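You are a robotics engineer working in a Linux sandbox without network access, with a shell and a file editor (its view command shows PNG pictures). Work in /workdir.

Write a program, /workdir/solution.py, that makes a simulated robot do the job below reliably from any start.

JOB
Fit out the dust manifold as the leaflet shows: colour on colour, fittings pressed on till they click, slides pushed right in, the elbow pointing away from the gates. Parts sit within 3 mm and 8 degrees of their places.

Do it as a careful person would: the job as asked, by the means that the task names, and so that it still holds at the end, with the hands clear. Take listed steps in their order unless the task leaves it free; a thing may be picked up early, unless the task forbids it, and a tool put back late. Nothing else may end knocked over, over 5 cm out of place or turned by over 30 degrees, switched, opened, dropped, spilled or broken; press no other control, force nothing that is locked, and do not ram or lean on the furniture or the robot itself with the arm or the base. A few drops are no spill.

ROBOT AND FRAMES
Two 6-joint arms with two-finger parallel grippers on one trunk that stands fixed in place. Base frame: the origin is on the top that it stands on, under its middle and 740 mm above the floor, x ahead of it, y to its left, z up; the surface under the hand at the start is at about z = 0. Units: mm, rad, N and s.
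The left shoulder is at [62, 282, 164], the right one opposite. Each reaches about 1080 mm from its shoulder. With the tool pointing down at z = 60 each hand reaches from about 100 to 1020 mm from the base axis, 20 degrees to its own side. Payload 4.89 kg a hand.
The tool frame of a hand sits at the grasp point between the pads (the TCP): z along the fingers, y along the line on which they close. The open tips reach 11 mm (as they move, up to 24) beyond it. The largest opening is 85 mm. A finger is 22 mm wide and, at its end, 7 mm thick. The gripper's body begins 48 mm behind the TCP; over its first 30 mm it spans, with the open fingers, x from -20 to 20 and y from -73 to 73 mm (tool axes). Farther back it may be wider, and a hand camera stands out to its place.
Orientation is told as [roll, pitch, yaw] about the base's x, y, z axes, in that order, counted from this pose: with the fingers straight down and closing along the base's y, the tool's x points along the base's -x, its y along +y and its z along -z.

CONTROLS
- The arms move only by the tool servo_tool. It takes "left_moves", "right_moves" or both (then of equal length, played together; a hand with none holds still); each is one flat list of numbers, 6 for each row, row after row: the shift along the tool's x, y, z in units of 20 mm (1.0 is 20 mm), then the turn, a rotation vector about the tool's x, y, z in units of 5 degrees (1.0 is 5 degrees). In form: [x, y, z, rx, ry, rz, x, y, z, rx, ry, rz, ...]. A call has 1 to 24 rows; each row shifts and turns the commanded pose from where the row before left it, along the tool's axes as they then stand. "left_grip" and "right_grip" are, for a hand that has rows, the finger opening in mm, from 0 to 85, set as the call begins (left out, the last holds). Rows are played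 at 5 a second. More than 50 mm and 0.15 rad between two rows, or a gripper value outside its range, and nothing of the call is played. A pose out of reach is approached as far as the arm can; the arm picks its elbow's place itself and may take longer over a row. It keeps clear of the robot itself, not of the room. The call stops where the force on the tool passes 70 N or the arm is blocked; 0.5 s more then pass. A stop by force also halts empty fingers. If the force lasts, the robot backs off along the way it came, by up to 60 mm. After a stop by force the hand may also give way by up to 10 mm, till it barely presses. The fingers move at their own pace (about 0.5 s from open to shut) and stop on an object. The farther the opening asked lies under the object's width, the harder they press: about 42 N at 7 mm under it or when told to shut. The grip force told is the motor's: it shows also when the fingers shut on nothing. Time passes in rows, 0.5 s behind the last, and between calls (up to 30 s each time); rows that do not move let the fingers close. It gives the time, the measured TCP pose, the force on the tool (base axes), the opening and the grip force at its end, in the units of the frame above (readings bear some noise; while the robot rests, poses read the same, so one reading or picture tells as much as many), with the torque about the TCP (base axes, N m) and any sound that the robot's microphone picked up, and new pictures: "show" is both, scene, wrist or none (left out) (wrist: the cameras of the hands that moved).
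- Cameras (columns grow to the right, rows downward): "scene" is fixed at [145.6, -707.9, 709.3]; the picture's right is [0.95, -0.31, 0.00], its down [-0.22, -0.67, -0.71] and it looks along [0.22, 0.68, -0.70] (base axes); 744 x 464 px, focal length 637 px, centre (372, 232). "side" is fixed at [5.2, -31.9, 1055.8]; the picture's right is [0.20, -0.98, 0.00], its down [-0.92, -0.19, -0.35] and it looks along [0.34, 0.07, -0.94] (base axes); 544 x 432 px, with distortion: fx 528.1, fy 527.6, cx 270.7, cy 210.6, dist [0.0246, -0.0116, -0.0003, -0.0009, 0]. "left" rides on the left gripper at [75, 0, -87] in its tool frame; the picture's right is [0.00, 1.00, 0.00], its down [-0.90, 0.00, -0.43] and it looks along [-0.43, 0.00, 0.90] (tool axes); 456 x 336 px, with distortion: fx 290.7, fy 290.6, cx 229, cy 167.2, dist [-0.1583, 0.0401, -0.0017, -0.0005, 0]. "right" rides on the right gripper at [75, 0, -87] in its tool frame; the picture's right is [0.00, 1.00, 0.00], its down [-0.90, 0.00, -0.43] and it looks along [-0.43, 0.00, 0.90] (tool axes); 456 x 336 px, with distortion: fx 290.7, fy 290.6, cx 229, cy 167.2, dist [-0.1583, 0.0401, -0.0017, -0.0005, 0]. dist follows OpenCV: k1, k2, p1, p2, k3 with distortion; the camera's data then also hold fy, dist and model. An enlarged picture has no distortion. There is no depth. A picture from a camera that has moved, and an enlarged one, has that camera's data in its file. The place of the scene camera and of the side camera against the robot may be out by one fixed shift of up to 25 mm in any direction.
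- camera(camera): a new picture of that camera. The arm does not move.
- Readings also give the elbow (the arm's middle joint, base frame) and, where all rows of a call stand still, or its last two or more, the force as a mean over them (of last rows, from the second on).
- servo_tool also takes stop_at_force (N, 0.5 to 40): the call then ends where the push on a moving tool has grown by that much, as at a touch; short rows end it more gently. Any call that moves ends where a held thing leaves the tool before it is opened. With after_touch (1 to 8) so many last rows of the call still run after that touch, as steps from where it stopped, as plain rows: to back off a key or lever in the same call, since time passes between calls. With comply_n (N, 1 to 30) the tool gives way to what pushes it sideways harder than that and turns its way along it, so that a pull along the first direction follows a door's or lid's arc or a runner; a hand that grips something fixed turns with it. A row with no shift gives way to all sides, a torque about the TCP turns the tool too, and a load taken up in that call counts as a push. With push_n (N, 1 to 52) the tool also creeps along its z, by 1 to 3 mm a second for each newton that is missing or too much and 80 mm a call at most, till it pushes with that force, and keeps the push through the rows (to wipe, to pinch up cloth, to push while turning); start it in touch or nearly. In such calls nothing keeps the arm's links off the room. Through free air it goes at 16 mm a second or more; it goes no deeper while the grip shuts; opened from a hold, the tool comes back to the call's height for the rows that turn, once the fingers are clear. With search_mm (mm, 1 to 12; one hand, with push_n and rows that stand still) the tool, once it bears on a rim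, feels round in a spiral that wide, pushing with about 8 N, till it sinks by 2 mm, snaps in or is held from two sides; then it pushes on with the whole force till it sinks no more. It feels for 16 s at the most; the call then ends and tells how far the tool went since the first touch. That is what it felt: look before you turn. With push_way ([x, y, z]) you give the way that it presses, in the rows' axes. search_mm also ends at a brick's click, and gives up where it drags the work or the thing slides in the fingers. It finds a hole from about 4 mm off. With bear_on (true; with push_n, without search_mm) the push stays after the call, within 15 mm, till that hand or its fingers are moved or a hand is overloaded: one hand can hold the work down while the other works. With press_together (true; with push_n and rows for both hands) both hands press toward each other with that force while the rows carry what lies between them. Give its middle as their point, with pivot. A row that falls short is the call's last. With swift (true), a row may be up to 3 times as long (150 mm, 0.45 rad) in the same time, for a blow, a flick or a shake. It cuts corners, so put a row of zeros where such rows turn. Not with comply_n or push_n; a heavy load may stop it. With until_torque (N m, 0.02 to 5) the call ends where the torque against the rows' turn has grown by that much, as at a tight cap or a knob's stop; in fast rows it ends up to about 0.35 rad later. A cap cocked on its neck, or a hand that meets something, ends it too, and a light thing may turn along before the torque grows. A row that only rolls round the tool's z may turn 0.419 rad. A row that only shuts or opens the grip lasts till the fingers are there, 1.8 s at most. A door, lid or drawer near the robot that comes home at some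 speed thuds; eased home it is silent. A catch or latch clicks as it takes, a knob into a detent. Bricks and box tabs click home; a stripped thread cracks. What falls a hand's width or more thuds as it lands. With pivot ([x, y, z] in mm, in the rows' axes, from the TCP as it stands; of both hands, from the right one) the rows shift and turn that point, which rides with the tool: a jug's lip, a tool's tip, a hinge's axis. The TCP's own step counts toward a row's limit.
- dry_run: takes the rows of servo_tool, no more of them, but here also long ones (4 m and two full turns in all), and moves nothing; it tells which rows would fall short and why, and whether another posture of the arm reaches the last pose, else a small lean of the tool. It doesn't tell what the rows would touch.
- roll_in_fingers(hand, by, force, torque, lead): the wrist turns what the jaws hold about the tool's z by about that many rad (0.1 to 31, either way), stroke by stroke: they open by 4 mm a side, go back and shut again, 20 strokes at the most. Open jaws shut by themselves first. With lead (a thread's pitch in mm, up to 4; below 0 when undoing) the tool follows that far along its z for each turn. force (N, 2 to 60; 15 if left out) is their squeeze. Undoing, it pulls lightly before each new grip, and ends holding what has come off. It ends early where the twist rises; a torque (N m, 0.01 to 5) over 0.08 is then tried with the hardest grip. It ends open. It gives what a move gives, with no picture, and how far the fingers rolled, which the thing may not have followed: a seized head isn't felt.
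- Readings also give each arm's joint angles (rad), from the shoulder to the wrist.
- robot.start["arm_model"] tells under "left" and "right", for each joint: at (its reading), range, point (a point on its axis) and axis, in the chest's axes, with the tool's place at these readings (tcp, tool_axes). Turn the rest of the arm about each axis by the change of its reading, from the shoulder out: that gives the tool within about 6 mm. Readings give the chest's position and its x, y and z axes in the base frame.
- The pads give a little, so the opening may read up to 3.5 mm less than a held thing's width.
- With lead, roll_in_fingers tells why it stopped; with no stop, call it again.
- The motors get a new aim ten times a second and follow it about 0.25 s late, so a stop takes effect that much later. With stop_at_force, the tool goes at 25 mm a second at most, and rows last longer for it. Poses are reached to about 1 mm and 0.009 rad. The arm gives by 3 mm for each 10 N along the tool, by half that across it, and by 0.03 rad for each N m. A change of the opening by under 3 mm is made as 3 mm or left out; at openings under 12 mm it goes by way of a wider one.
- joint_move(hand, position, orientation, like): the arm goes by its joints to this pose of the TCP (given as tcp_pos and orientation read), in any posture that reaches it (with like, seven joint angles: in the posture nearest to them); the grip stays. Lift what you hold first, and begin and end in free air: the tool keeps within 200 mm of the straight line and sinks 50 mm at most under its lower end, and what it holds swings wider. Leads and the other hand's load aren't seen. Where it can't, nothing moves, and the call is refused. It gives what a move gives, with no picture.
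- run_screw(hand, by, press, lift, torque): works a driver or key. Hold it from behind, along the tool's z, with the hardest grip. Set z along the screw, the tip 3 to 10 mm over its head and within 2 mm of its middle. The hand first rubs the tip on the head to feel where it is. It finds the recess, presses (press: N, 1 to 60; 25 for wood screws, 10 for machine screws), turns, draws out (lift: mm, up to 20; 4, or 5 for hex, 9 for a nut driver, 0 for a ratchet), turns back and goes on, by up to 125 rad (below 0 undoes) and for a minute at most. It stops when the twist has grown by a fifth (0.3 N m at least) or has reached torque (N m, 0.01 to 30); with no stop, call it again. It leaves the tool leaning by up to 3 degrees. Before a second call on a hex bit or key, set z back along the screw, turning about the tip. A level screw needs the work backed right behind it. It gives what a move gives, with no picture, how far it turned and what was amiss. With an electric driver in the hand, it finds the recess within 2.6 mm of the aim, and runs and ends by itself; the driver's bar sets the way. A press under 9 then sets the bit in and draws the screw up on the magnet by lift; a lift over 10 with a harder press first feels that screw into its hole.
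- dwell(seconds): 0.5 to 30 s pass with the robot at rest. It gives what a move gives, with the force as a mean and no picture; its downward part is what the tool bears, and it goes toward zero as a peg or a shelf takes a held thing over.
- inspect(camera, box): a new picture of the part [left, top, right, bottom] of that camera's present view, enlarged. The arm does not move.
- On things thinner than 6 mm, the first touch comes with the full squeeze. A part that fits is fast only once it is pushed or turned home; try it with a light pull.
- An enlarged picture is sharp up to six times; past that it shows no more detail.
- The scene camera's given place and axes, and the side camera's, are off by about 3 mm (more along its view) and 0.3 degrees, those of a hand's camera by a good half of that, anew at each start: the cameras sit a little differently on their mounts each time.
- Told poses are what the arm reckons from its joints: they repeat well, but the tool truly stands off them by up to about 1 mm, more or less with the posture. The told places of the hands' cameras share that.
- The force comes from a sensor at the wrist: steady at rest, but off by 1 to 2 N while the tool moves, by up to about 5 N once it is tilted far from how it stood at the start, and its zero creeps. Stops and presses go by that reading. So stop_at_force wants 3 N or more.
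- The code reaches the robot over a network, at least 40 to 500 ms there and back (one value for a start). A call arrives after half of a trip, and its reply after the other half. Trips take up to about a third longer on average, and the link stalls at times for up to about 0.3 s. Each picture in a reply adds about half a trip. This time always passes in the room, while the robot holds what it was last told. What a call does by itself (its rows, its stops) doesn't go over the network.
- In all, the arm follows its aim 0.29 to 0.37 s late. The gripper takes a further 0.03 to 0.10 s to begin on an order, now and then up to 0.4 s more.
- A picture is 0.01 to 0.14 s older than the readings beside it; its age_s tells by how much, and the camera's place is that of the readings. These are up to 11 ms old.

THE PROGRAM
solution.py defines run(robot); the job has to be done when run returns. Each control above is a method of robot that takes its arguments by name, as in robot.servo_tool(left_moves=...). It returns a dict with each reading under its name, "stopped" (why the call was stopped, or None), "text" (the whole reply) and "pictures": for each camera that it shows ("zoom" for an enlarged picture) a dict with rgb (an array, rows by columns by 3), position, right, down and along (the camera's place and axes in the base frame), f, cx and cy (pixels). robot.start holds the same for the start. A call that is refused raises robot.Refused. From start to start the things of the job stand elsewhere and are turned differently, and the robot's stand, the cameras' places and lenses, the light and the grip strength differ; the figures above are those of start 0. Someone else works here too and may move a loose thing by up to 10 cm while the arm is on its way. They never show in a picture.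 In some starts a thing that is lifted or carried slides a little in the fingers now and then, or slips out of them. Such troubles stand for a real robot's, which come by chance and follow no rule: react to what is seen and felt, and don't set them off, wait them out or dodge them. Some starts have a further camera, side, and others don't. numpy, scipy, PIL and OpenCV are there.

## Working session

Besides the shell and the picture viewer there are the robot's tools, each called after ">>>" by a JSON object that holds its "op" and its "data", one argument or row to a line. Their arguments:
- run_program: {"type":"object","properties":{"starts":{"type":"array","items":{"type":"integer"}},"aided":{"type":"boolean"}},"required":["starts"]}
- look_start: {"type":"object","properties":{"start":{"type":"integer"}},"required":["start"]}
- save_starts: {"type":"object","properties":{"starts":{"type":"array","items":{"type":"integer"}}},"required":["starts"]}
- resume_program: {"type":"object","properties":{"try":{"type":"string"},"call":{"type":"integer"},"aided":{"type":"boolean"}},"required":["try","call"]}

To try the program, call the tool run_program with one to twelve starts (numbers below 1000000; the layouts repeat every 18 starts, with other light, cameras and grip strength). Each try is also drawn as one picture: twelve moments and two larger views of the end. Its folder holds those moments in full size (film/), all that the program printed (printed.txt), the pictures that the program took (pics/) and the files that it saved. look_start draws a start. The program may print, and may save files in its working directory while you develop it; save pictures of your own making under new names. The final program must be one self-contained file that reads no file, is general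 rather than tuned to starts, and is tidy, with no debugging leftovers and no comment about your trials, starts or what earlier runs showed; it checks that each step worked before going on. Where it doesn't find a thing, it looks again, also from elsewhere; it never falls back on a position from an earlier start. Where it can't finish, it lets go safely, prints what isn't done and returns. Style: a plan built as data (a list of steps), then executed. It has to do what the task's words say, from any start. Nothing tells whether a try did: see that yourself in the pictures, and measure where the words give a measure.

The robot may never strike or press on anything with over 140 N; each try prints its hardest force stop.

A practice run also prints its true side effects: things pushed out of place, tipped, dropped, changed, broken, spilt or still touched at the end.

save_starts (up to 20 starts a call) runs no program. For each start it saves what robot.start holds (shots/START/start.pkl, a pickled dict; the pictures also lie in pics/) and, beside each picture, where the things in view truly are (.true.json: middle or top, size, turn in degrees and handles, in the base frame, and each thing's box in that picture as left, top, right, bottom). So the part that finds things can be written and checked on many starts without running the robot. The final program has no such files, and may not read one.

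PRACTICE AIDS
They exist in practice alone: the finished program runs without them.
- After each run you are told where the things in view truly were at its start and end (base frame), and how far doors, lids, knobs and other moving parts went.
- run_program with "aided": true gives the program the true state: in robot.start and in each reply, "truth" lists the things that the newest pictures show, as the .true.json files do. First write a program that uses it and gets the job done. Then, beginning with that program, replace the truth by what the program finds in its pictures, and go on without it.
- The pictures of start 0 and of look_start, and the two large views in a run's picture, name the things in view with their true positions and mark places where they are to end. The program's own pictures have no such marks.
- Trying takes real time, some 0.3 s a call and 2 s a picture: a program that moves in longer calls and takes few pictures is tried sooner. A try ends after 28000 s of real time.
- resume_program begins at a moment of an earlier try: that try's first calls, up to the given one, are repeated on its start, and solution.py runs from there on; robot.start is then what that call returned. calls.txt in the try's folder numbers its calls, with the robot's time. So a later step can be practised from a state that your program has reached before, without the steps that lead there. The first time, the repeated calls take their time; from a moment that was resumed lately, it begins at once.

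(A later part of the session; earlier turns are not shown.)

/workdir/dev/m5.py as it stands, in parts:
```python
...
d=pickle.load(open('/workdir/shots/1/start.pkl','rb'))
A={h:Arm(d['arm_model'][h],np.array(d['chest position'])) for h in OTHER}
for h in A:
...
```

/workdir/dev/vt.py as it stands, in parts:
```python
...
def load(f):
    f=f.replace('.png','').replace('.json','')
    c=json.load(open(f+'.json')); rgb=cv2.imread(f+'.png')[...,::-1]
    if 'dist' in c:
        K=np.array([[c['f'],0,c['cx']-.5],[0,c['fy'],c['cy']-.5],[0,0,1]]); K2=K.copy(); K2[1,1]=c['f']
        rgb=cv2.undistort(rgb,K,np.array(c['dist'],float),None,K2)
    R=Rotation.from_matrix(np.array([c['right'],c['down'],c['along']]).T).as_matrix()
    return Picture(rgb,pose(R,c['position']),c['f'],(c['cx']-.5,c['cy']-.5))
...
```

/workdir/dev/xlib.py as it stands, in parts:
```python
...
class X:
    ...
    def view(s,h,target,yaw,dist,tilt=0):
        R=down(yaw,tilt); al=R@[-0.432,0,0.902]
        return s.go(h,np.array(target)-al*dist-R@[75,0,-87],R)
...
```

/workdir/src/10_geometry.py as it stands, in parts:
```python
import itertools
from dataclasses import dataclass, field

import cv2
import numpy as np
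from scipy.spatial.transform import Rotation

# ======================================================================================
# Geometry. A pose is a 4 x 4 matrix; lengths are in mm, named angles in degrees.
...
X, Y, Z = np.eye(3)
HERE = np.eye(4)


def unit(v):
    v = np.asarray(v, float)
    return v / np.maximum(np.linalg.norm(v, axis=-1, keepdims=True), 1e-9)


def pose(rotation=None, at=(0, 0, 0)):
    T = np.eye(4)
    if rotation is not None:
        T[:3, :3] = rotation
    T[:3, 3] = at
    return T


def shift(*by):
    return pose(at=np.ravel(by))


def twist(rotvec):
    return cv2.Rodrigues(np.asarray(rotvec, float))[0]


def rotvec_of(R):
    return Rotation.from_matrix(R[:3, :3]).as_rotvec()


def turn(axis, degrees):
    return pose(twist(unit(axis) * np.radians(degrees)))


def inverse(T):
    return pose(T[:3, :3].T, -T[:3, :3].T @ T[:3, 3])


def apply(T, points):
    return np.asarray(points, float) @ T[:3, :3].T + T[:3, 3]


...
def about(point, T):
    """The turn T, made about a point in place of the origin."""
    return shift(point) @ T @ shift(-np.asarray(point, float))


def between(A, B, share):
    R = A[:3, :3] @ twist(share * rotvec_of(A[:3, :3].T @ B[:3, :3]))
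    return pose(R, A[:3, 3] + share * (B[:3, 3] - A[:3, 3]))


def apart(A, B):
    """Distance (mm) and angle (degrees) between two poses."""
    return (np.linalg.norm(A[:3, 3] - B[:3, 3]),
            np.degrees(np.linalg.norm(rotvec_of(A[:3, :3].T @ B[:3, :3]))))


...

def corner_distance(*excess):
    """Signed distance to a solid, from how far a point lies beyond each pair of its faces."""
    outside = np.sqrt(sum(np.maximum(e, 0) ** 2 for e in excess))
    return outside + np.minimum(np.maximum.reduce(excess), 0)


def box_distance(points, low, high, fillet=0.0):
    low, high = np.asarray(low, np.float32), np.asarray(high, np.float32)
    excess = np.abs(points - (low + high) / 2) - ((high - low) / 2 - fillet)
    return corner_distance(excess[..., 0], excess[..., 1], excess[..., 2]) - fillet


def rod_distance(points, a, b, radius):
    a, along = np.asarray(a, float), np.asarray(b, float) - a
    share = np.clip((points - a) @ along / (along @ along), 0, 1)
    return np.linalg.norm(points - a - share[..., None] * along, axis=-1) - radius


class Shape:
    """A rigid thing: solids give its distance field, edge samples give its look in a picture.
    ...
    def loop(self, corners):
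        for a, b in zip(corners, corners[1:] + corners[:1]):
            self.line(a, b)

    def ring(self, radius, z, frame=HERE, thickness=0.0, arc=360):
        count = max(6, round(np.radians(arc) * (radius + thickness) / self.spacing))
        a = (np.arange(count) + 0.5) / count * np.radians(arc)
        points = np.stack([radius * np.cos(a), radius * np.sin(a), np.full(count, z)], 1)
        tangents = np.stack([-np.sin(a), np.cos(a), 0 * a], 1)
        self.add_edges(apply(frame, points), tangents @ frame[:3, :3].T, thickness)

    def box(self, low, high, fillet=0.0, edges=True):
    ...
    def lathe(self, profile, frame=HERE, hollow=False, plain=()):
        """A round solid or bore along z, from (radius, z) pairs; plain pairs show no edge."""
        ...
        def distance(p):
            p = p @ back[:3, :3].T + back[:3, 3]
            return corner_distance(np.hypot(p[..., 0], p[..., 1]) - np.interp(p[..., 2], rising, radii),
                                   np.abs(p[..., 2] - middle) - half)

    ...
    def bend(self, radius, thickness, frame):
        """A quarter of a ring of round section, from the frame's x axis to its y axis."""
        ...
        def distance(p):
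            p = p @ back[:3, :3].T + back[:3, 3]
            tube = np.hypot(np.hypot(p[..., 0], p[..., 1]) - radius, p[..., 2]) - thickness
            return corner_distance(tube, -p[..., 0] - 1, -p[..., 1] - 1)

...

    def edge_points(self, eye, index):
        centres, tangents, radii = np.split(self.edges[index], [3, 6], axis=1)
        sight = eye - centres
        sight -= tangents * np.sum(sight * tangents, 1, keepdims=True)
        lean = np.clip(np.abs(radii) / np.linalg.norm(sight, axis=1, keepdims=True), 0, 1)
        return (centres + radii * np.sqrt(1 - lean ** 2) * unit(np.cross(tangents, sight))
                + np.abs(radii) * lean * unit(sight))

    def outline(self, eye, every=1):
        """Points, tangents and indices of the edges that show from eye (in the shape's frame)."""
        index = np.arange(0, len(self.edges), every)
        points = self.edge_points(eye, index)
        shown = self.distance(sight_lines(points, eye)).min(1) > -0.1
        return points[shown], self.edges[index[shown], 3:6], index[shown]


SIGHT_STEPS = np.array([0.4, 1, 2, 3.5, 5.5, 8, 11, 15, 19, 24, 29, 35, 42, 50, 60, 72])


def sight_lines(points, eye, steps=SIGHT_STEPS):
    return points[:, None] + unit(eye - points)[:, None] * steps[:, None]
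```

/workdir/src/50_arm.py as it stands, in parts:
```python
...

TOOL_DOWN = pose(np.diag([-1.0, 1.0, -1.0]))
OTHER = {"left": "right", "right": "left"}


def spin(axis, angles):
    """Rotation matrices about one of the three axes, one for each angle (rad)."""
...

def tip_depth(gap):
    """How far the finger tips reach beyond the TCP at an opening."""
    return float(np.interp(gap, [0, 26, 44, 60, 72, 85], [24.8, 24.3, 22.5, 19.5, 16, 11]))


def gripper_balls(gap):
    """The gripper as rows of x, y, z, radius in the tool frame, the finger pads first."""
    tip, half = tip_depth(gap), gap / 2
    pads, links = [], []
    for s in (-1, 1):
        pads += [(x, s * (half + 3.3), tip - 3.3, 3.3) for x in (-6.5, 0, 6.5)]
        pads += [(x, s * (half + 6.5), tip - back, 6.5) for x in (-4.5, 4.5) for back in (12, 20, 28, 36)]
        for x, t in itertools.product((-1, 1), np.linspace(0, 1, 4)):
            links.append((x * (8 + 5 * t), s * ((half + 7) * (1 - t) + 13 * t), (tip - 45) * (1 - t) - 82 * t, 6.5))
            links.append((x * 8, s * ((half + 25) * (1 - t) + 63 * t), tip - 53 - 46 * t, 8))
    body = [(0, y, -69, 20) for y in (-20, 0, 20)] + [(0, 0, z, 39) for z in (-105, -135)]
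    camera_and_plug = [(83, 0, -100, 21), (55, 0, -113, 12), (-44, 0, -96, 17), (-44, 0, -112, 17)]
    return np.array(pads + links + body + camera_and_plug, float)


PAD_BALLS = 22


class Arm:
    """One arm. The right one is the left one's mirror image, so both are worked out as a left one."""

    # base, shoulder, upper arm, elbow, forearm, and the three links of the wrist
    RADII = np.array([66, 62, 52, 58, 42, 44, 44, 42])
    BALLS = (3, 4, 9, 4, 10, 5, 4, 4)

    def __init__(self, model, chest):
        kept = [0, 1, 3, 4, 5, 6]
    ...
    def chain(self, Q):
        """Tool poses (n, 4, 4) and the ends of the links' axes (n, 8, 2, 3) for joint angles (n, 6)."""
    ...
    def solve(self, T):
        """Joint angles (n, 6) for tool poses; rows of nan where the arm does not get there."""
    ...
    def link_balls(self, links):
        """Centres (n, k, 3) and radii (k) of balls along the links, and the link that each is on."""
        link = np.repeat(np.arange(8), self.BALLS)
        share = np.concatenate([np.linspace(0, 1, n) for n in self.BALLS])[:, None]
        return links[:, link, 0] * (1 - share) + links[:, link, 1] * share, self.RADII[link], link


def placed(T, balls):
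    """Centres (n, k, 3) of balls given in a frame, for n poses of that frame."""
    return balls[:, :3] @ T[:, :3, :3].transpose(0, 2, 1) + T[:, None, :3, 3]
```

```bash
cd /workdir && python3 - <<'E'
s=open('src/10_geometry.py').read()
s=s.replace('''import itertools
from dataclasses import dataclass, field

import cv2
import numpy as np
from scipy.spatial.transform import Rotation

# ====''','''

# ====''',1)
s=s.replace('''HERE = np.eye(4)
''','''HERE = np.eye(4)
TOOL_DOWN = np.diag([-1.0, 1.0, -1.0, 1.0])
''')
s=s.replace('''    def outline(self, eye, every=1):
        """Points, tangents and indices of the edges that show from eye (in the shape's frame)."""
        index = np.arange(0, len(self.edges), every)
        points = self.edge_points(eye, index)
        shown = self.distance(sight_lines(points, eye)).min(1) > -0.1
        return points[shown], self.edges[index[shown], 3:6], index[shown]


SIGHT_STEPS = np.array([0.4, 1, 2, 3.5, 5.5, 8, 11, 15, 19, 24, 29, 35, 42, 50, 60, 72])


def sight_lines(points, eye, steps=SIGHT_STEPS):
    return points[:, None] + unit(eye - points)[:, None] * steps[:, None]
''','''    def shows(self, points, eye):
        """Which points are not hidden from eye by the shape itself."""
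        steps = np.array([0.4, 1, 2, 3.5, 5.5, 8, 11, 15, 19, 24, 29, 35, 42, 50, 60, 72])
        lines = points[:, None] + unit(eye - points)[:, None] * steps[:, None]
        return self.distance(lines).min(1) > -0.1

    def balls(self, count=60):
        """Rows of x, y, z, radius that are spread over the edges and round surfaces."""
        return np.column_stack([self.edges[:, :3], np.abs(self.edges[:, 6])])[spread(self.edges[:, :3], count)]
''')
s=s.replace('''    def edge_points(self, eye, index):
        centres, tangents, radii = np.split(self.edges[index], [3, 6], axis=1)
''','''    def edge_points(self, eye):
        """Where the edge samples lie when seen from eye (in the shape's frame)."""
        centres, tangents, radii = np.split(self.edges, [3, 6], axis=1)
''')
s=s.replace('''def corner_distance(''','''def spread(points, count):
    """Indices of so many points that lie far from each other."""
    chosen, gaps = [], np.linalg.norm(points - points.mean(0), axis=1)
    for _ in range(count):
        chosen.append(np.argmax(gaps))
        gaps = np.minimum(gaps if len(chosen) > 1 else np.inf, np.linalg.norm(points - points[chosen[-1]], axis=1))
    return chosen


def corner_distance(''',1)
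open('src/10_geometry.py','w').write(s)
s=open('src/50_arm.py').read()
s=s.replace('''TOOL_DOWN = pose(np.diag([-1.0, 1.0, -1.0]))
OTHER = {"left": "right", "right": "left"}


''','')
a=s.index('def tip_depth'); b=s.index('def gripper_balls')
s=s[:a]+s[b:]
s=s.replace('for x in (-6.5, 0, 6.5)]','for x in (-7.7, 0, 7.7)]').replace('''PAD_BALLS = 22


''','')
s=s.replace('"""The gripper as rows of x, y, z, radius in the tool frame, the finger pads first."""','"""The gripper as rows of x, y, z, radius in the tool frame, the fingers first."""')
s=s.replace('''class Arm:''','''FINGER_BALLS = 54


class Arm:''')
open('src/50_arm.py','w').write(s)
E
cat > src/00_head.py <<'E'
"""Fit out the dust manifold: caps, elbow, gates, slides and cuffs, in the leaflet's order.

The hand cameras find each thing by its colour, then by fitting its shape to the edges in an
enlarged picture. Ball models of both arms choose the hand, the grip and the way through the air.
A held part and its place are measured from one camera pose, so the camera's errors cancel.
Each step is checked by sound, feel and sight, and is tried again if it did not work.
"""
import itertools
from dataclasses import dataclass

import cv2
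import numpy as np
from scipy.sparse.csgraph import dijkstra
from scipy.spatial.distance import cdist
from scipy.spatial.transform import Rotation
E
cat > src/20_parts.py <<'E'


# ======================================================================================
# The parts. Each frame has its origin under the part's middle and z up, as it is fitted;
# y points from the manifold's front (the gates' slots) to its back (the elbow's outlet).
# ======================================================================================

BASE_TOP = 62
SPIGOT_X = {"red": -90, "yellow": 0, "blue": 90}
FRONT_ROW, BACK_ROW = -36, 48
OUTLET = shift(0, 0, 47) @ turn(X, -90)
LEAFLET_FACE = turn(X, 60)


def add_spigot(shape, *at):
    shape.lathe([(18, 0), (18, 10.5), (16.8, 12)], shift(at))
    shape.lathe([(15, 0.4), (15, 12)], shift(at), hollow=True)


def base_shape():
    shape = Shape(3.0)
    shape.box((-150, -85, 0), (150, 85, BASE_TOP))
    for x in SPIGOT_X.values():
        add_spigot(shape, x, FRONT_ROW, BASE_TOP)
        add_spigot(shape, x, BACK_ROW, BASE_TOP)
        shape.box((x - 24, -7, BASE_TOP), (x + 24, 0, BASE_TOP + 5))
    return shape


def gate_shape():
    shape = Shape()
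    shape.box((-28, -28, 0), (28, 28, 27))
    add_spigot(shape, 0, 0, 27)
    shape.lathe([(18.4, 0), (18.4, 14)], hollow=True, plain=(1,))
    for x, y in itertools.product((-23, 23), repeat=2):
        shape.ring(2.1, 27.3, shift(x, y, 0))
    return shape


def cap_shape():
    shape = Shape()
    shape.lathe([(22, 0), (22, 18)])
    shape.lathe([(18.4, 0), (18.4, 14)], hollow=True, plain=(1,))
    return shape


def cuff_shape():
    shape = Shape()
    barbs = [corner for z in (26, 32, 38, 44) for corner in ((19, z), (17.5, z + 6))]
    shape.lathe([(22, 0), (22, 19.4), (17, 24)] + barbs, plain=(2, 4, 6, 8))
    shape.lathe([(18.4, 0), (18.4, 19), (15, 23), (15, 50)], hollow=True, plain=(1, 2))
    return shape


def elbow_shape():
    shape = Shape()
    shape.lathe([(22, 0), (22, 19.4)])
    shape.lathe([(19.6, 19.4), (19.6, 22.5)], plain=(0, 1))
    shape.bend(24.5, 19.6, pose(np.array([-Y, Z, -X]).T, (0, 24.5, 22.5)))
    shape.lathe([(19.6, 24.5), (19.6, 31.5)], OUTLET, plain=(0, 1))
    shape.lathe([(22, 31.5), (22, 43.5)], OUTLET)
    shape.lathe([(18.3, 0), (18.3, 14)], hollow=True, plain=(1,))
    shape.lathe([(18.3, 30), (18.3, 43.5)], OUTLET, hollow=True, plain=(0,))
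    return shape


def slide_shape():
    shape = Shape()
    shape.box((-13.9, -13.7, 0), (13.9, 1.5, 24), fillet=2)
    shape.box((-21.5, 0, 0), (21.5, 52, 4))
    return shape


def leaflet_shape():
    """The sheet's outline, with its origin at the middle of its foot, and the wedge behind it."""
    shape = Shape(8.0)
    shape.loop(list(apply(LEAFLET_FACE, [(-210, 0, 0), (210, 0, 0), (210, 306, 0), (-210, 306, 0)])))
    shape.solids.append(lambda p: np.maximum(box_distance(p, (-210, 0, -50), (210, 195, 265)),
                                             p @ LEAFLET_FACE[:3, 2]))
    return shape


def tip_depth(gap):
    """How far the finger tips reach beyond the TCP at an opening."""
    return float(np.interp(gap, [0, 26, 44, 60, 72, 85], [24.8, 24.3, 22.5, 19.5, 16, 11]))


@dataclass(eq=False)
class Grip:
    pose: np.ndarray   # of the tool, in the part's frame
    width: float
    pitch: float       # 0 from above, 90 from the side, 180 from below


def grips(frame, width, spins, pitches, reach):
    """Grips across the frame's origin. From above, the tips' corners get no deeper than reach."""
    found = []
    for spin_by, pitch in itertools.product(spins, pitches):
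        a = np.radians(pitch)
        depth = (reach - 11 * abs(np.sin(a))) / np.cos(a) if abs(pitch) < 50 else 7
        T = frame @ turn(Z, spin_by) @ turn(Y, pitch) @ TOOL_DOWN @ shift(0, 0, depth - tip_depth(width))
        found.append(Grip(T, width, abs(pitch)))
    return found


ALL_ROUND, SQUARE = range(0, 360, 15), range(0, 360, 90)
PITCHES = (0, 15, -15, 30, -30, 70, -70, 90, -90, 110, -110, 150, -150, 180)


class Kind:
    """What things of one kind share: shape, grips, and the turns about z that leave them alike."""

    def __init__(self, shape, grips=(), alike=(0,)):
        self.shape, self.grips, self.alike = shape, grips, alike
        self.balls = shape.balls()
        low, high = (self.balls[:, :3] - self.balls[:, 3:]).min(0), (self.balls[:, :3] + self.balls[:, 3:]).max(0)
        self.middle = (low + high) / 2
        self.radius = np.max(np.linalg.norm(self.balls[:, :3] - self.middle, axis=1) + self.balls[:, 3])


BASE = Kind(base_shape())
LEAFLET = Kind(leaflet_shape())
CAP = Kind(cap_shape(), grips(shift(0, 0, 9), 44, ALL_ROUND, PITCHES, 6.5), ALL_ROUND)
CUFF = Kind(cuff_shape(), grips(shift(0, 0, 10), 44, ALL_ROUND, PITCHES, 7), ALL_ROUND)
GATE = Kind(gate_shape(), grips(shift(0, 0, 15), 56, SQUARE, PITCHES, 7))
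SLIDE = Kind(slide_shape(), grips(shift(0, -10, 13), 27.8, (90, 270), PITCHES, 8.5)
             + grips(shift(0, 36, 2), 43, (90, 270), (90, -90, 110, -110, 150, -150, 180), 7))
ELBOW = Kind(elbow_shape(), grips(shift(0, 0, 10), 44, ALL_ROUND, PITCHES, 5)
             + grips(OUTLET @ shift(0, 0, 37.5), 44, ALL_ROUND, (0, 20, -20), 5))
E
cat > src/30_picture.py <<'E'


# ======================================================================================
# Pictures, and fitting shapes to their edges
# ======================================================================================

class Picture:
    """A picture without distortion. camera is its pose: x to the right, y down, z along the view."""

    def __init__(self, shot):
        self.f, self.centre = float(shot["f"]), np.array([shot["cx"], shot["cy"]]) - 0.5
        rgb = np.asarray(shot["rgb"])
        if np.any(shot.get("dist", 0)):
            lens, plain = (np.array([[self.f, 0, self.centre[0]], [0, fy, self.centre[1]], [0, 0, 1]])
                           for fy in (shot["fy"], self.f))
            rgb = cv2.undistort(rgb, lens, np.asarray(shot["dist"], float), None, plain)
        axes = np.column_stack([shot["right"], shot["down"], shot["along"]])
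        self.camera = pose(Rotation.from_matrix(axes).as_matrix(), shot["position"])
        self.eye = self.camera[:3, 3]
        self.rgb, self.size = rgb.astype(np.float32), np.array(rgb.shape[1::-1])
        self.robot = np.full(rgb.shape[:2], np.inf, np.float32)   # depth of the robot, where it shows
        self.screen = self.robot                                  # the same with other things added
        self.smoothed = {}

    def project(self, points):
        """Pixels and depths of points."""
        p = (np.asarray(points, float) - self.eye) @ self.camera[:3, :3]
        depth = np.maximum(p[..., 2], 1.0)
        return self.centre + self.f * p[..., :2] / depth[..., None], depth

    def at_height(self, pixels, z):
        """The points of the level z that show at these pixels."""
        xy = (np.asarray(pixels, float) - self.centre) / self.f
        rays = np.concatenate([xy, np.ones_like(xy[..., :1])], -1) @ self.camera[:3, :3].T
        return self.eye + rays * ((z - self.eye[2]) / np.minimum(rays[..., 2:], -0.05))

    def smooth(self, sigma):
        sigma = max(0.7, round(sigma * 2) / 2)
        if sigma not in self.smoothed:
            self.smoothed[sigma] = cv2.GaussianBlur(self.rgb, (0, 0), sigma)
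        return self.smoothed[sigma]

    def mark_robot(self, centres, radii):
        pixels, depths = self.project(centres)
        for k in np.argsort(radii - depths):
            if depths[k] > 1.3 * radii[k] and np.abs(pixels[k]).max() < 5000:
                size = self.f * (radii[k] + 1) * np.linalg.norm(centres[k] - self.eye) / depths[k] ** 2
                cv2.circle(self.robot, np.int32(pixels[k]), int(size + 1), float(depths[k] - radii[k]), -1)

    def silhouette(self, shape, T):
        """A mask of the convex hull of the shape's outline."""
        pixels, depths = self.project(apply(T, shape.edge_points(apply(inverse(T), self.eye))))
        mask = np.zeros(self.robot.shape, np.uint8)
        if np.sum(depths > 20) > 2:
            cv2.fillConvexPoly(mask, cv2.convexHull(np.int32(np.round(pixels[depths > 20]))), 1)
        return mask

    def screen_with(self, things):
        """Let these things hide what lies behind them."""
        self.screen = self.robot.copy()
        for thing in things:
            covered = cv2.dilate(self.silhouette(thing.kind.shape, thing.pose), np.ones((7, 7))) > 0
            self.screen[covered] = np.minimum(self.screen[covered], self.project(thing.middle)[1])

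    def shows(self, points):
        """Which points lie in the picture, and not behind its screen."""
        pixels, depths = self.project(points)
        inside = np.all((pixels >= 3) & (pixels < self.size - 3), axis=-1)
        u, v = np.moveaxis(np.where(inside[..., None], pixels, 0).astype(int), -1, 0)
        return inside & (depths < self.screen[v, u])

    def outline(self, shape, T, every=1):
        """Points and tangents, in the shape's frame, of its edges that show in the picture."""
        eye = apply(inverse(T), self.eye)
        points, tangents = shape.edge_points(eye)[::every], shape.edges[::every, 3:6]
        shown = self.shows(apply(T, points))
        shown[shown] = shape.shows(points[shown], eye)
        return points[shown], tangents[shown]

    def match(self, T, outline, reach):
        """Look for an edge within reach (mm) to both sides of each outline point.

        Gives the points, the normals across edge and line of sight, how far along these the
        edge lies, and its strength from 0 to 1.
        """
        points, tangents = apply(T, outline[0]), outline[1] @ T[:3, :3].T
        normals = np.cross(unit(points - self.eye), tangents)
        keep = np.linalg.norm(normals, axis=1) > 0.25
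        points, tangents, normals = points[keep], tangents[keep], unit(normals[keep])
        if not len(points):
            return points, normals, np.zeros(0), np.zeros(0)
        pixels, depths = self.project(points)
        along = unit(self.project(points + tangents)[0] - pixels)
        across = along[:, ::-1] * [-1, 1]
        scale = np.sum((self.project(points + normals)[0] - pixels) * across, 1)
        per_mm = self.f / np.median(depths)
        step = max(0.6, reach * per_mm / 9)
        count = int(np.ceil(reach * per_mm / step)) + 2
        ladder = np.arange(-count, count + 1) * step
        line = pixels[:, None] + across[:, None] * ladder[:, None]
        aside = along[:, None] * max(1.0, 0.6 * per_mm)
        profile = sum(sample(self.smooth(step * 0.9), line + k * aside) for k in (-1, 0, 1)) / 3
        slope = np.linalg.norm(profile[:, 2:] - profile[:, :-2], axis=2) / (profile.mean((1, 2))[:, None] + 30)
        left, middle, right = slope[:, :-2], slope[:, 1:-1], slope[:, 2:]
        bulge = np.maximum(2 * middle - left - right, 1e-6)
        offsets = (ladder[2:-2] + step * 0.5 * (right - left) / bulge) / scale[:, None]
        strengths = np.where((middle >= left) & (middle > right), middle ** 2 / (middle ** 2 + 0.07 ** 2), 0)
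        best = np.argmax(strengths * middle ** 0.25 * np.exp(-1.5 * np.minimum(np.abs(offsets) / reach, 5) ** 2), 1)
        pick = np.arange(len(points)), best
        return points, normals, np.where(strengths[pick] > 0, offsets[pick], 0), strengths[pick]


def sample(image, pixels):
    pixels = pixels.astype(np.float32)
    return cv2.remap(image, pixels[..., 0], pixels[..., 1], cv2.INTER_LINEAR, borderMode=cv2.BORDER_REPLICATE)


def match_all(pictures, T, outlines, reach):
    found = [picture.match(T, outline, reach) for picture, outline in zip(pictures, outlines)]
    return [np.concatenate(column) for column in zip(*found)]


FREE = np.eye(6)
LEVEL, ON_TABLE = FREE[:, [0, 1, 2, 5]], FREE[:, [0, 1, 5]]
COARSE, FINE = (6, 4, 3, 2), (2, 1.4, 1, 0.7, 0.7)


def fit(pictures, shape, T, reaches=COARSE + FINE, freedom=FREE, every=1):
    """Move pose T till the shape's outline lies on the pictures' edges.

    The columns of freedom are the allowed motions (shift, then turn, in the base frame's axes).
    """
    damping = freedom.T @ np.diag([1, 1, 1, 600, 600, 600]) @ freedom * 0.02
    for reach in reaches:
        outlines = [picture.outline(shape, T, every) for picture in pictures]
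        for _ in range(2):
            points, normals, offsets, strengths = match_all(pictures, T, outlines, reach)
            if len(points) < 12:
                return T
            middle = points.mean(0)
            J = np.hstack([normals, np.cross(points - middle, normals)]) @ freedom
            move = np.zeros(J.shape[1])
            for width in (1.0, 0.5, 0.3):
                weights = strengths / (1 + ((offsets - J @ move) / (width * reach)) ** 2) ** 2
                move = np.linalg.solve(J.T @ (J * weights[:, None]) + damping * reach ** 2, J.T @ (weights * offsets))
            move = freedom @ move
            T = shift(move[:3]) @ about(middle, pose(twist(move[3:]))) @ T
    return T


def agreement(pictures, shape, T, tolerance=0.5):
    """The share of the shape's visible outline that lies on edges in the pictures."""
    outlines = [picture.outline(shape, T) for picture in pictures]
    _, _, offsets, strengths = match_all(pictures, T, outlines, 2 * tolerance)
    return np.sum(strengths * np.exp(-(offsets / tolerance) ** 2)) / max(len(offsets), 60)
E
```

```text
(no output)
```

```bash
cd /workdir && cat > src/60_world.py <<'E'


# ======================================================================================
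# What is known of the room, and ways through it
# ======================================================================================

class Trouble(Exception):
    """Something did not go as planned."""


@dataclass(eq=False)
class Thing:
    name: str
    kind: Kind
    colour: str
    pose: np.ndarray = None   # None while its place is not known
    host: "Thing" = None      # what it is fitted to

    @property
    def middle(self):
        return apply(self.pose, self.kind.middle)

    def distance(self, points):
        return self.kind.shape.distance(apply(inverse(self.pose), points), filled=True)


def furniture_distance(points):
    """Distance to the bounds of the workplace: the wall, the shelf, and the robot's middle post."""
    return np.minimum.reduce([650 - points[..., 0],
                              box_distance(points, (352, -345, 605), (900, 265, 900)),
                              rod_distance(points, (0, 0, 0), (0, 0, 60), 50),
                              box_distance(points, (-100, -30, 95), (66, 30, 130)),
                              rod_distance(points, (0, 0, 130), (-140, 0, 800), 20)])


def unseen_leaflet_distance(points):
    """Distance to all the room that the leaflet may take up, as long as it has not been found."""
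    return np.maximum(box_distance(points, (420, -360, -50), (900, 320, 265)),
                      (points - 420 * X) @ unit([-np.sqrt(3), 0, 1]) * 1.0)


JOINT_LEVERS = np.array([600, 500, 400, 330, 330, 330])   # mm of way that a radian counts for
FREE_AIR = 15                                             # clearance for fast moves


class World:
    def __init__(self, robot, things):
        self.robot, self.things = robot, {thing.name: thing for thing in things}
        self.left, self.right = self.hands = [Hand(self, side) for side in ("left", "right")]
        self.left.other, self.right.other = self.right, self.left
        self.random = np.random.default_rng(0)

    def call(self, control, **arguments):
        try:
            reply = getattr(self.robot, control)(**arguments)
        except self.robot.Refused as refusal:
            raise Trouble(f"{control} was refused: {refusal}") from None
        for hand in self.hands:
            hand.read(reply)
        return reply

    def known(self, without=()):
        return [thing for thing in self.things.values() if thing.pose is not None and thing not in without]

    def relocate(self, thing, T):
        """Note a new pose; what is fitted to the thing goes along."""
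        for part in self.known():
            if part.host is thing:
                self.relocate(part, T @ inverse(thing.pose) @ part.pose)
        thing.pose = T

    def things_distance(self, points, without=(), within=100):
        """Distance to the table and to the things on it; exact only up to within."""
        nearest = points[..., 2].copy()
        for thing in self.known(without):
            near = np.sum((points - thing.middle) ** 2, -1) < (thing.kind.radius + within) ** 2
            if near.any():
                nearest[near] = np.minimum(nearest[near], thing.distance(points[near]))
        if self.things["leaflet"].pose is None:
            nearest = np.minimum(nearest, unseen_leaflet_distance(points))
        return nearest

    def clearance(self, hand, Q, gap, held=None, others=None, without=()):
        """The room to spare (mm) in each posture Q, with one row for each posture of the other arm.

        held is the load's kind and its pose in the tool frame.
        """
        arm, gripper = hand.arm, gripper_balls(gap)
        T, links = arm.chain(Q)
        if held:
            gripper = np.vstack([np.column_stack([apply(held[1], held[0].balls[:, :3]), held[0].balls[:, 3]]), gripper])
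        tool = placed(T, gripper)
        centres, radii, link = arm.link_balls(links)
        centres, radii = np.concatenate([centres, tool], 1), np.concatenate([radii, gripper[:, 3]])
        link = np.concatenate([link, np.full(len(gripper), 8)])
        allowance = np.where(link < 8, 12, np.where(radii > 15, 4, 0))
        moving = link > 1
        spare = [self.things_distance(centres[:, moving], (hand.load, *without)) - (radii + allowance)[moving],
                 furniture_distance(centres[:, moving]) - radii[moving] - 10]
        for own, first, margin in ((0, 5, 32), (1, 5, 30), (2, 5, 30), (4, 8, 22), (5, 8, 0)):
            ends = links[:, own, :, None]
            spare.append(rod_distance(centres[:, link >= first], ends[:, 0], ends[:, 1], arm.RADII[own])
                         - radii[link >= first] - margin)
        alone = np.min([part.min(1) for part in spare], 0)
        rows = []
        for posture in [hand.other.joints] if others is None else others:
            T_other, links_other = hand.other.arm.chain(posture)
            spare = [rod_distance(centres, *ends, radius) - 22 for ends, radius in zip(links_other[0], arm.RADII)]
            spare = np.minimum.reduce(spare)
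            balls = gripper_balls(hand.other.gap)
            near = np.linalg.norm(centres - apply(T_other[0], -50 * Z), axis=-1) < 200
            near[:, link == 8] &= np.arange(len(gripper)) >= (len(held[0].balls) if held else 0)
            apart_by = cdist(centres[near], placed(T_other, balls)[0]) - balls[:, 3]
            spare[near] = np.minimum(spare[near], apart_by.min(1) - 2)
            rows.append(np.minimum(alone, (spare - radii).min(1)))
        return np.array(rows)

    def route(self, hand, goal):
        """Postures that lead to the goal posture, by straight lines in joint space."""
        def clearance(Q):
            return self.clearance(hand, Q, hand.gap, hand.held)[0]

        ends = np.array([hand.joints, goal])
        at_ends = clearance(ends)

        def is_clear(a, b):
            Q = np.linspace(a, b, int(np.linalg.norm((b - a) * JOINT_LEVERS) / 14) + 2)
            leaving = at_ends - 2 + 0.08 * cdist(Q * JOINT_LEVERS, ends * JOINT_LEVERS)
            return np.all(clearance(Q) >= np.minimum(leaving.min(1), FREE_AIR))

        if is_clear(*ends):
            return list(ends)
        T = hand.arm.chain(ends)[0]
        raised = hand.arm.solve([shift(0, 0, up) @ end for end in T for up in (30, 70, 120, 180)])
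        share = self.random.uniform(-0.1, 1.1, (600, 1))
        scatter = self.random.normal(size=(600, 6)) * self.random.uniform(0.1, 0.6, (600, 1))
        nodes = np.vstack([raised, ends[0] + share * (ends[1] - ends[0]) + scatter])
        nodes = nodes[np.all((nodes > hand.arm.low) & (nodes < hand.arm.high), 1)]
        nodes = np.vstack([ends, nodes[clearance(nodes) > FREE_AIR + 10][:70]])
        lengths = cdist(nodes * JOINT_LEVERS, nodes * JOINT_LEVERS) + 60
        checked = {}
        while len(checked) < 500:
            before = dijkstra(lengths, indices=1, return_predecessors=True)[1]
            if before[0] < 0:
                break
            path = [0]
            while path[-1] != 1:
                path.append(before[path[-1]])
            for edge in zip(path, path[1:]):
                if edge not in checked:
                    checked[edge] = is_clear(*nodes[list(edge)])
                if not checked[edge]:
                    lengths[edge] = lengths[edge[::-1]] = np.inf
                    break
            else:
                return list(nodes[path])
        raise Trouble(f"no free way for the {hand.side} arm")
E
cat > src/70_hand.py <<'E'


# ======================================================================================
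# A hand: its moves and its camera
# ======================================================================================

@dataclass(order=True)
class Option:
    """One of several ways that a hand could take, with the posture that the other arm needs for it."""
    cost: float
    index: int
    hand: "Hand" = field(compare=False)
    poses: np.ndarray = field(compare=False)
    rest: np.ndarray = field(compare=False)


class Hand:
    def __init__(self, world, side):
        start = world.robot.start
        self.world, self.side, self.other = world, side, None
        self.arm = Arm(start["arm_model"][side], np.asarray(start["chest position"]))
        self.load, self.load_pose = None, None   # the load's pose is in the tool frame
        self.read(start)
        self.lens = start["pictures"][side]
        self.camera = inverse(self.pose) @ Picture(self.lens).camera
        folded = self.arm.solve(shift((self.arm.origin * [1, 1, 0] + [370, -134, 260]) * self.arm.mirror) @ TOOL_DOWN)[0]
        self.rests = [np.r_[-np.radians(pan), folded[1:]] for pan in (55, 100, 145)]

    def read(self, reply):
        if f"{self.side}_tcp_pos" in reply:
            R = Rotation.from_euler("xyz", reply[f"{self.side}_orientation"]).as_matrix()
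            self.pose = pose(R, reply[f"{self.side}_tcp_pos"]) @ TOOL_DOWN
            self.joints = np.delete(reply[f"{self.side}_joint angles"], 2)
            self.gap, self.force = reply[f"{self.side}_finger_gap"], np.array(reply[f"{self.side}_wrist_force"])
        if self.load:
            self.load.pose = self.pose @ self.load_pose

    @property
    def held(self):
        return self.load and (self.load.kind, self.load_pose)

    def play(self, poses, gap=None, **manner):
        """Go through these tool poses, one in each row. Gives the last reply."""
        steps = [inverse(a) @ b for a, b in zip([self.pose, *poses], poses)]
        rows = [np.r_[step[:3, 3] / 20, np.degrees(rotvec_of(step)) / 5] for step in steps]
        if gap is not None:
            manner[f"{self.side}_grip"] = float(gap)
        for first in range(0, len(rows), 24):
            moves = {f"{self.side}_moves": np.ravel(rows[first:first + 24]).tolist()}
            reply = self.world.call("servo_tool", **moves, **manner)
            if reply["stopped"]:
                break
        return reply

    def follow(self, poses, gap=None):
        """Play poses in free air, and make sure of the arrival."""
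        reply = self.play(poses, gap)
        if reply["stopped"] or apart(self.pose, poses[-1])[0] > 6:
            raise Trouble(f"the {self.side} hand did not arrive: {reply['stopped'] or 'it fell short'}")

    def line(self, T, step=40):
        distance, angle = apart(self.pose, T)
        count = int(max(distance / step, angle / 7)) + 1
        return [between(self.pose, T, k / count) for k in range(1, count + 1)]

    def travel(self, posture):
        corners = self.world.route(self, posture)
        poses = []
        for a, b in zip(corners, corners[1:]):
            T = self.arm.chain(np.linspace(a, b, 41))[0]
            fastest = np.max([apart(*pair) for pair in zip(T, T[1:])], 0) * 40
            count = int(max(fastest[0] / 46, fastest[1] / 7.8, np.abs(b - a).max() / 0.2)) + 1
            poses += list(self.arm.chain(np.linspace(a, b, count + 1)[1:])[0])
        self.follow(poses)

    def set_gap(self, gap):
        self.play([self.pose], gap)

    def options(self, ways, gap, held=None, extra=0.0, without=(), rests=None, least=1.5):
        """The ways (n, k, 4, 4: k tool poses each) that the arm can take, the cheapest first."""
        ways, rests = np.asarray(ways), self.other.rests if rests is None else rests
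        Q = self.arm.solve(ways).reshape(len(ways), -1, 6)
        reached = np.flatnonzero(np.all(np.abs(Q - Q[:, :1]) < 1, (1, 2)))
        if not len(reached):
            return []
        Q = Q[reached]
        room = self.world.clearance(self, Q.reshape(-1, 6), gap, held, rests, without)
        room = room.reshape(len(rests), len(Q), -1).min(2)
        costs = (np.linalg.norm((Q[:, 0] - self.joints) * JOINT_LEVERS, axis=1)
                 + 0.5 * np.linalg.norm((np.array(rests) - self.other.joints) * JOINT_LEVERS, axis=1)[:, None]
                 + np.broadcast_to(extra, len(ways))[reached] + 12 * np.maximum(12 - room, 0) ** 2)
        costs[room < least] = np.inf
        return sorted(Option(costs[r, k], index, self, ways[index], rests[r])
                      for k, (index, r) in enumerate(zip(reached, costs.argmin(0))) if np.isfinite(costs[r, k]))

    def begin(self, option):
        """Get the other arm out of the way, and go to the first pose of the way."""
        if np.abs(self.other.joints - option.rest).max() > 0.05:
            self.other.travel(option.rest)
        self.travel(self.arm.solve(option.poses[0])[0])

    def body(self, posture=None):
        """Centres and radii of the balls of the whole arm."""
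        T, links = self.arm.chain(self.joints if posture is None else posture)
        centres, radii, _ = self.arm.link_balls(links)
        gripper = gripper_balls(self.gap)
        tool = placed(T if posture is not None else self.pose[None], gripper)
        return np.vstack([centres[0], tool[0]]), np.concatenate([radii, gripper[:, 3]])

    def look(self, point=None, radius=None):
        """A picture: the whole view, or an enlarged one that reaches so far around a point."""
        if point is None:
            shot = self.world.call("camera", camera=self.side)["pictures"][self.side]
        else:
            lens, seen = self.lens, apply(inverse(self.pose @ self.camera), point)
            matrix = np.array([[lens["f"], 0, lens["cx"]], [0, lens.get("fy", lens["f"]), lens["cy"]], [0, 0, 1.0]])
            pixel = cv2.projectPoints(seen[None], np.zeros(3), np.zeros(3), matrix,
                                      np.array(lens.get("dist", np.zeros(5)), float))[0].ravel()
            size = np.array(lens["rgb"].shape[1::-1])
            half = size / 2 * np.clip(2 * lens["f"] * radius / max(seen[2], 1) / size[1], 1 / 6, 0.98)
            middle = np.clip(pixel, half, size - half)
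            box = np.round(np.r_[middle - half, middle + half]).astype(int).tolist()
            shot = self.world.call("inspect", camera=self.side, box=box)["pictures"]["zoom"]
        picture = Picture(shot)
        picture.mark_robot(*map(np.concatenate, zip(self.body(), self.other.body())))
        return picture

    def viewpoints(self, point, distance):
        """Tool poses from which the camera has the point in the part of its view above the fingers."""
        sight = apply(self.camera, distance * unit([0, -0.13, 1]))
        return np.array([shift(point) @ turn(Z, yaw) @ turn(Y, pitch) @ turn(X, roll) @ TOOL_DOWN @ shift(-sight)
                         for yaw in range(0, 360, 20) for pitch in (-30, -15, 0, 15) for roll in (-20, 0, 20)])


def take_view(world, point, distance, wish=None, subject=None):
    """Bring a hand's camera to where it sees the point, and give that hand.

    wish(directions from the point to the eye) gives a further cost for each viewpoint.
    """
    options = []
    for hand in world.hands:
        if not hand.load:
            poses = np.concatenate([hand.viewpoints(point, share * distance) for share in (1, 0.8)])
            eyes = (poses @ hand.camera)[:, :3, 3]
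            extra = 4 * (distance - np.linalg.norm(eyes - point, axis=1)) + (wish(unit(eyes - point)) if wish else 0)
            options += hand.options(poses[:, None], hand.gap, extra=extra, least=FREE_AIR)
    for option in sorted(options):
        hand = option.hand
        eye = (option.poses[0] @ hand.camera)[:3, 3]
        sight = point + np.linspace(0.2, 0.8, 12)[:, None] * (eye - point)
        own, other = hand.body(hand.arm.solve(option.poses[0])), hand.other.body(option.rest)
        links = sum(Arm.BALLS[:5])
        centres, radii = np.vstack([own[0][:links], other[0]]), np.concatenate([own[1][:links], other[1]])
        if (min((cdist(sight, centres) - radii).min(), furniture_distance(sight).min()) > 20
                and world.things_distance(sight, (subject,)).min() > 10):
            hand.begin(option)
            return hand
    raise Trouble("no hand gets a view of the place")
E
python3 - <<'E'
s=open('/workdir/src/10_geometry.py').read()
s=s.replace('''    share = np.clip((points - a) @ along / (along @ along), 0, 1)
    return np.linalg.norm(points - a - share[..., None] * along, axis=-1) - radius''','''    share = np.clip(np.sum((points - a) * along, -1) / np.sum(along * along, -1), 0, 1)
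    return np.linalg.norm(points - a - share[..., None] * along, axis=-1) - radius''')
open('/workdir/src/10_geometry.py','w').write(s)
s=open('/workdir/src/00_head.py').read()
s=s.replace('import dataclass','import dataclass, field')
open('/workdir/src/00_head.py','w').write(s)
s=open('/workdir/src/60_world.py').read()
s=s.replace(' @ unit([-np.sqrt(3), 0, 1]) * 1.0)',' @ unit([-np.sqrt(3), 0, 1]))')
open('/workdir/src/60_world.py','w').write(s)
E
cat > dev/build.sh <<'E'
#!/bin/bash
# build.sh            -> final program
# build.sh dev/x.py   -> src pieces + experiment appended (may override run)
cd /workdir; cat src/*.py "$@" > solution.py; python3 -c "import ast;ast.parse(open('solution.py').read())" && wc -l solution.py
E
chmod +x dev/build.sh; python3 - <<'E'
import json,glob,numpy as np
# leaflet vs wall, all part centres
for k in range(18):
    T={}
    for f in glob.glob(f'/workdir/shots/{k}/pics/*.true.json'):
        for t in json.load(open(f))['things']: T[(t['name'],tuple(t['centre']))]=t
    print(k,len(T),' '.join(f"{''.join(w[0] for w in n.split())}{int(c[0])},{int(c[1])}" for n,c in sorted(T) if 'cuff' in n or 'leaf' in n or 'elbow' in n), [t['tilt'] for (n,c),t in T.items() if 'elbow' in n])
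E
```

```text
0 16 bhc378,406 l584,50 oe430,-343 rhc465,360 yhc181,378 [98]
1 16 bhc279,359 l542,-13 oe358,-406 rhc371,342 yhc107,285 [95]
2 16 bhc235,377 l556,-47 oe472,-373 rhc396,287 yhc86,234 [98]
3 16 bhc410,251 l596,-67 oe413,-358 rhc419,322 yhc187,281 [98]
4 16 bhc375,315 l640,-59 oe475,-387 rhc490,378 yhc201,336 [105]
5 16 bhc473,297 l657,7 oe518,-334 rhc304,327 yhc171,330 [154]
6 16 bhc275,315 l543,24 oe359,-408 rhc415,341 yhc51,265 [80]
7 16 bhc328,381 l549,76 oe390,-296 rhc415,374 yhc42,290 [93]
8 16 bhc226,358 l544,1 oe442,-469 rhc398,367 yhc40,292 [98]
9 16 bhc275,265 l545,-70 oe359,-389 rhc415,280 yhc129,288 [98]
10 16 bhc272,341 l555,-47 oe416,-381 rhc412,316 yhc183,329 [116]
11 16 bhc429,377 l648,17 oe459,-367 rhc504,414 yhc234,341 [113]
12 16 bhc343,342 l595,-20 oe456,-390 rhc452,336 yhc135,296 [75]
13 16 bhc278,324 l598,-119 oe484,-415 rhc462,252 yhc141,283 [114]
14 16 bhc271,251 l606,-104 oe461,-479 rhc408,253 yhc97,146 [91]
15 16 bhc275,265 l542,-123 oe439,-448 rhc348,282 yhc-19,185 [154]
16 16 bhc300,346 l648,18 oe453,-367 rhc461,379 yhc124,185 [105]
17 16 bhc357,325 l559,-98 oe407,-444 rhc355,245 yhc56,166 [76]
```

```bash
cd /workdir && cat > src/80_job.py <<'E'


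# ======================================================================================
# The job
# ======================================================================================

def all_things():
    things = [Thing("base", BASE, "pale"), Thing("leaflet", LEAFLET, "white"), Thing("elbow", ELBOW, "grey")]
    things += [Thing(f"cap {k}", CAP, "black") for k in (1, 2)]
    things += [Thing(f"slide {k}", SLIDE, "black") for k in (1, 2, 3)]
    for colour in SPIGOT_X:
        things += [Thing(f"{colour} gate", GATE, colour), Thing(f"{colour} cuff", CUFF, colour)]
    return things


def draw_back(world):
    """Bring both hands under the shelf's height, then back from the wall."""
    for hand in world.hands:
        x, _, z = hand.pose[:3, 3]
        low = shift(0, 0, min(0, 288 - z)) @ hand.pose
        for goal in (low, shift(min(0, 400 - x), 0, 0) @ low):
            if apart(hand.pose, goal)[0] > 2:
                hand.follow(hand.line(goal))
E
cat > dev/c1.py <<'E'
import sys,pickle,json,time
def run(robot):
    sys.stdout=open('log.txt','w',buffering=1)
    w=World(robot,all_things()); draw_back(w); out=[]; rng=np.random.default_rng(1)
    call0=w.call; last={}
    def call(c,**k):
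        r=call0(c,**k); last['r']=r; return r
    w.call=call
    def keep(p,h,tag,**k):
        r=last['r']; shot=list(r['pictures'].values())[0]
        out.append(dict(tag=tag,shot=shot,hand=h.side,tool=h.pose,body=[np.concatenate(x) for x in zip(h.body(),h.other.body())],truth=r.get('truth'),**k))
    for k,s in enumerate([(330,-330),(310,0),(330,280),(120,260),(440,-400),(200,-300)]):
        try:
            t=time.time(); h=take_view(w,np.array([*s,20.]),380); print(s,h.side,h.pose[:3,3].round(),h.joints.round(2),round(time.time()-t,1))
        except Trouble as e: print(s,'trouble',e); continue
        p=h.look(); keep(p,h,'wide',view=k); tr=last['r'].get('truth')
        if k==0: print(type(tr),str(tr)[:300],list(last['r']))
        for t in (tr if isinstance(tr,list) else tr.get('things',[])):
            c=np.array(t['centre'])
            if 'board' in t['name'] or 'leaf' in t['name'] or 'base' in t['name']: continue
            u=p.project(c)[0]
            if p.shows(c[None])[0] and np.all(u>22) and np.all(u<p.size-22) and np.hypot(*(c[:2]-s))<(230 if k<3 else 130):
                z=h.look(c+rng.normal(size=3)*5,60); keep(z,h,'zoom',view=k,thing=t)
    pickle.dump(out,open('data.pkl','wb'))
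    if robot.start['left_tcp_pos'][0]>530:
      for h in w.hands:
        try:
            h.other.travel(h.other.rests[0]); h.travel(h.rests[0])
            for yaw in (-20,-95):
                q=h.rests[0].copy(); q[3]+=0.75; q[5]=0; q[0]-= (0.3 if yaw<-50 else 0); q[4]+= (0.9 if yaw<-50 else 0)
                h.travel(q); h.look()
            h.travel(h.rests[0])
        except Trouble as e: print('trouble',e)
E
cat > dev/fake.py <<'E'
import glob,pickle,sys,os,time,json
exec(''.join(open(f).read() for f in sorted(glob.glob('/workdir/src/*.py'))))
class Fake:
    class Refused(Exception): pass
    def __init__(s,k):
        s.start=pickle.load(open(f'/workdir/shots/{k}/start.pkl','rb')); s.st=dict(s.start); s.t=0; s.trace=[]
        s.arm={h:Arm(s.start['arm_model'][h],np.array(s.start['chest position'])) for h in ('left','right')}
        for a in s.arm.values(): a.low-=0.03; a.high+=0.03
    def servo_tool(s,**k):
        for h in ('left','right'):
            if h+'_moves' in k:
                T=pose(Rotation.from_euler('xyz',s.st[h+'_orientation']).as_matrix(),s.st[h+'_tcp_pos'])@TOOL_DOWN
                rows=np.reshape(k[h+'_moves'],(-1,6)); s.t+=len(rows)*.2+.8
                for r in rows:
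                    assert np.linalg.norm(r[:3])*20<=50 and np.radians(np.linalg.norm(r[3:])*5)<=.15,r
                    T=T@pose(twist(np.radians(r[3:]*5)),r[:3]*20); q=s.arm[h].solve(T)[0]; assert not np.isnan(q).any(); s.trace.append((h,T[:3,3]))
                s.st[h+'_tcp_pos']=T[:3,3]; s.st[h+'_orientation']=Rotation.from_matrix((T@TOOL_DOWN)[:3,:3]).as_euler('xyz'); s.st[h+'_joint angles']=np.insert(q,2,0)
                if h+'_grip' in k: s.st[h+'_finger_gap']=k[h+'_grip']
        return dict(s.st)
if __name__=='__main__':
    for k in (0,4,15,16):
        r=Fake(k); w=World(r,all_things()); draw_back(w)
        for s in [(330,-330),(310,0),(330,280),(120,260),(440,-400),(200,-300)]:
            t=time.time(); h=take_view(w,np.array([*s,20.]),380); print(k,s,h.side,h.pose[:3,3].round(),(h.pose@h.camera)[:3,3].round(),h.joints.round(2),h.other.joints[0].round(2),round(time.time()-t,1),round(r.t))
    print(h.rests[0],h.arm.chain(h.rests)[0][:,:3,3])
E
python3 dev/fake.py
```

```text
0 (330, -330) right [ 354. -236.  280.] [ 303. -207.  378.] [ 0.34 -0.14  1.84  1.34  1.82  0.34] -0.96 0.2 8
0 (310, 0) right [365. -80. 280.] [ 327. -125.  378.] [ 0.35 -0.05  1.78  1.47  1.22 -0.  ] -0.96 0.2 10
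0 (330, 280) right [357. 139. 257.] [336.  43. 317.] [ 0.71  0.21  1.66  2.    1.16 -0.36] -0.96 0.2 12
0 (120, 260) right [194. 136. 257.] [207.  39. 317.] [ 0.91  0.08  1.79  1.94  1.14 -0.52] -0.96 0.2 14
0 (440, -400) right [ 431. -304.  280.] [ 373. -293.  378.] [ 0.19 -0.12  1.86  1.54  1.96 -0.16] -0.96 0.2 17
0 (200, -300) right [ 222. -282.  296.] [ 184. -314.  399.] [ 0.2  -0.62  2.08  1.23  1.7  -0.49] -0.96 0.3 19
4 (330, -330) right [ 290. -315.  294.] [ 219. -290.  381.] [-0.13 -0.7   2.15  1.45  1.57  0.22] -0.96 0.4 9
4 (310, 0) right [ 240. -125.  258.] [ 163. -185.  317.] [ 0.34 -0.71  2.37  1.92  1.22 -0.01] -0.96 0.3 12
4 (330, 280) right [328.  89. 222.] [301. -17. 255.] [ 0.63  0.04  2.08  2.46  1.04 -0.42] -0.96 0.2 14
4 (120, 260) right [183.  80. 222.] [195. -29. 255.] [ 0.78 -0.11  2.18  2.3   0.99 -0.64] -0.96 0.2 15
4 (440, -400) right [ 399. -312.  280.] [ 341. -322.  378.] [ 0.22 -0.28  2.02  1.68  2.   -0.52] -0.96 0.2 18
4 (200, -300) right [ 223. -281.  296.] [ 184. -313.  399.] [ 0.2  -0.61  2.08  1.23  1.69 -0.48] -0.96 0.2 20
15 (330, -330) left [ 307. -189.  258.] [ 254. -106.  318.] [0.87 0.21 1.71 2.24 1.27 0.17] -0.96 0.2 7
15 (310, 0) left [276.  27. 294.] [219.  75. 381.] [ 0.76 -0.14  1.84  1.7   1.57  0.07] -0.96 0.2 9
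15 (330, 280) left [288. 192. 279.] [230. 202. 378.] [ 0.64 -0.27  1.97  1.46  1.94 -0.06] -0.96 0.2 11
15 (120, 260) left [134. 234. 296.] [109. 277. 399.] [ 0.62 -0.66  2.09  1.2   1.68 -0.41] -0.96 0.2 13
15 (440, -400) right [ 399. -488.  280.] [ 340. -478.  378.] [-0.84 -0.33  1.99  1.35  1.26 -0.15] -0.96 0.3 18
15 (200, -300) right [ 256. -380.  280.] [ 218. -425.  378.] [-0.56 -0.59  2.1   1.08  1.55 -0.87] -0.96 0.2 21
16 (330, -330) right [ 286. -236.  277.] [ 211. -206.  359.] [ 0.47 -0.4   2.06  1.49  1.88  0.5 ] -0.96 0.2 8
16 (310, 0) right [266. -94. 277.] [ 191. -123.  359.] [ 0.43 -0.48  2.18  1.85  1.26  0.46] -0.96 0.3 10
16 (330, 280) right [307. 138. 257.] [254.  55. 317.] [0.8  0.1  1.83 2.23 1.25 0.11] -0.96 0.2 12
16 (120, 260) right [147. 119. 257.] [126.  23. 317.] [ 1.   -0.05  1.97  2.17  1.21 -0.05] -0.96 0.2 14
16 (440, -400) right [ 370. -275.  257.] [ 292. -215.  317.] [ 0.34 -0.32  2.12  1.76  2.    0.75] -0.96 0.2 17
16 (200, -300) right [ 255. -220.  280.] [ 217. -175.  378.] [ 0.38 -0.3   1.95  1.22  1.66  0.71] -0.96 0.2 19
[-9.59931089e-01 -2.75052510e-01  2.02797092e+00  1.75291841e+00
  1.57079633e+00 -3.84597273e-05] [[ 382.09835578 -646.11463011  260.        ]
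 [ 127.82932194 -807.54511986  260.        ]
 [-166.11463011 -741.89835578  260.        ]]
```

```bash
cd /workdir && sed -i 's/h=take_view(w,np.array(\[\*s,20.\]),380)/h=take_view(w,np.array([*s,20.]),380,lambda d:4000*(1-d[:,2]))/' dev/c1.py && dev/build.sh dev/c1.py
```

```text
994 solution.py
```

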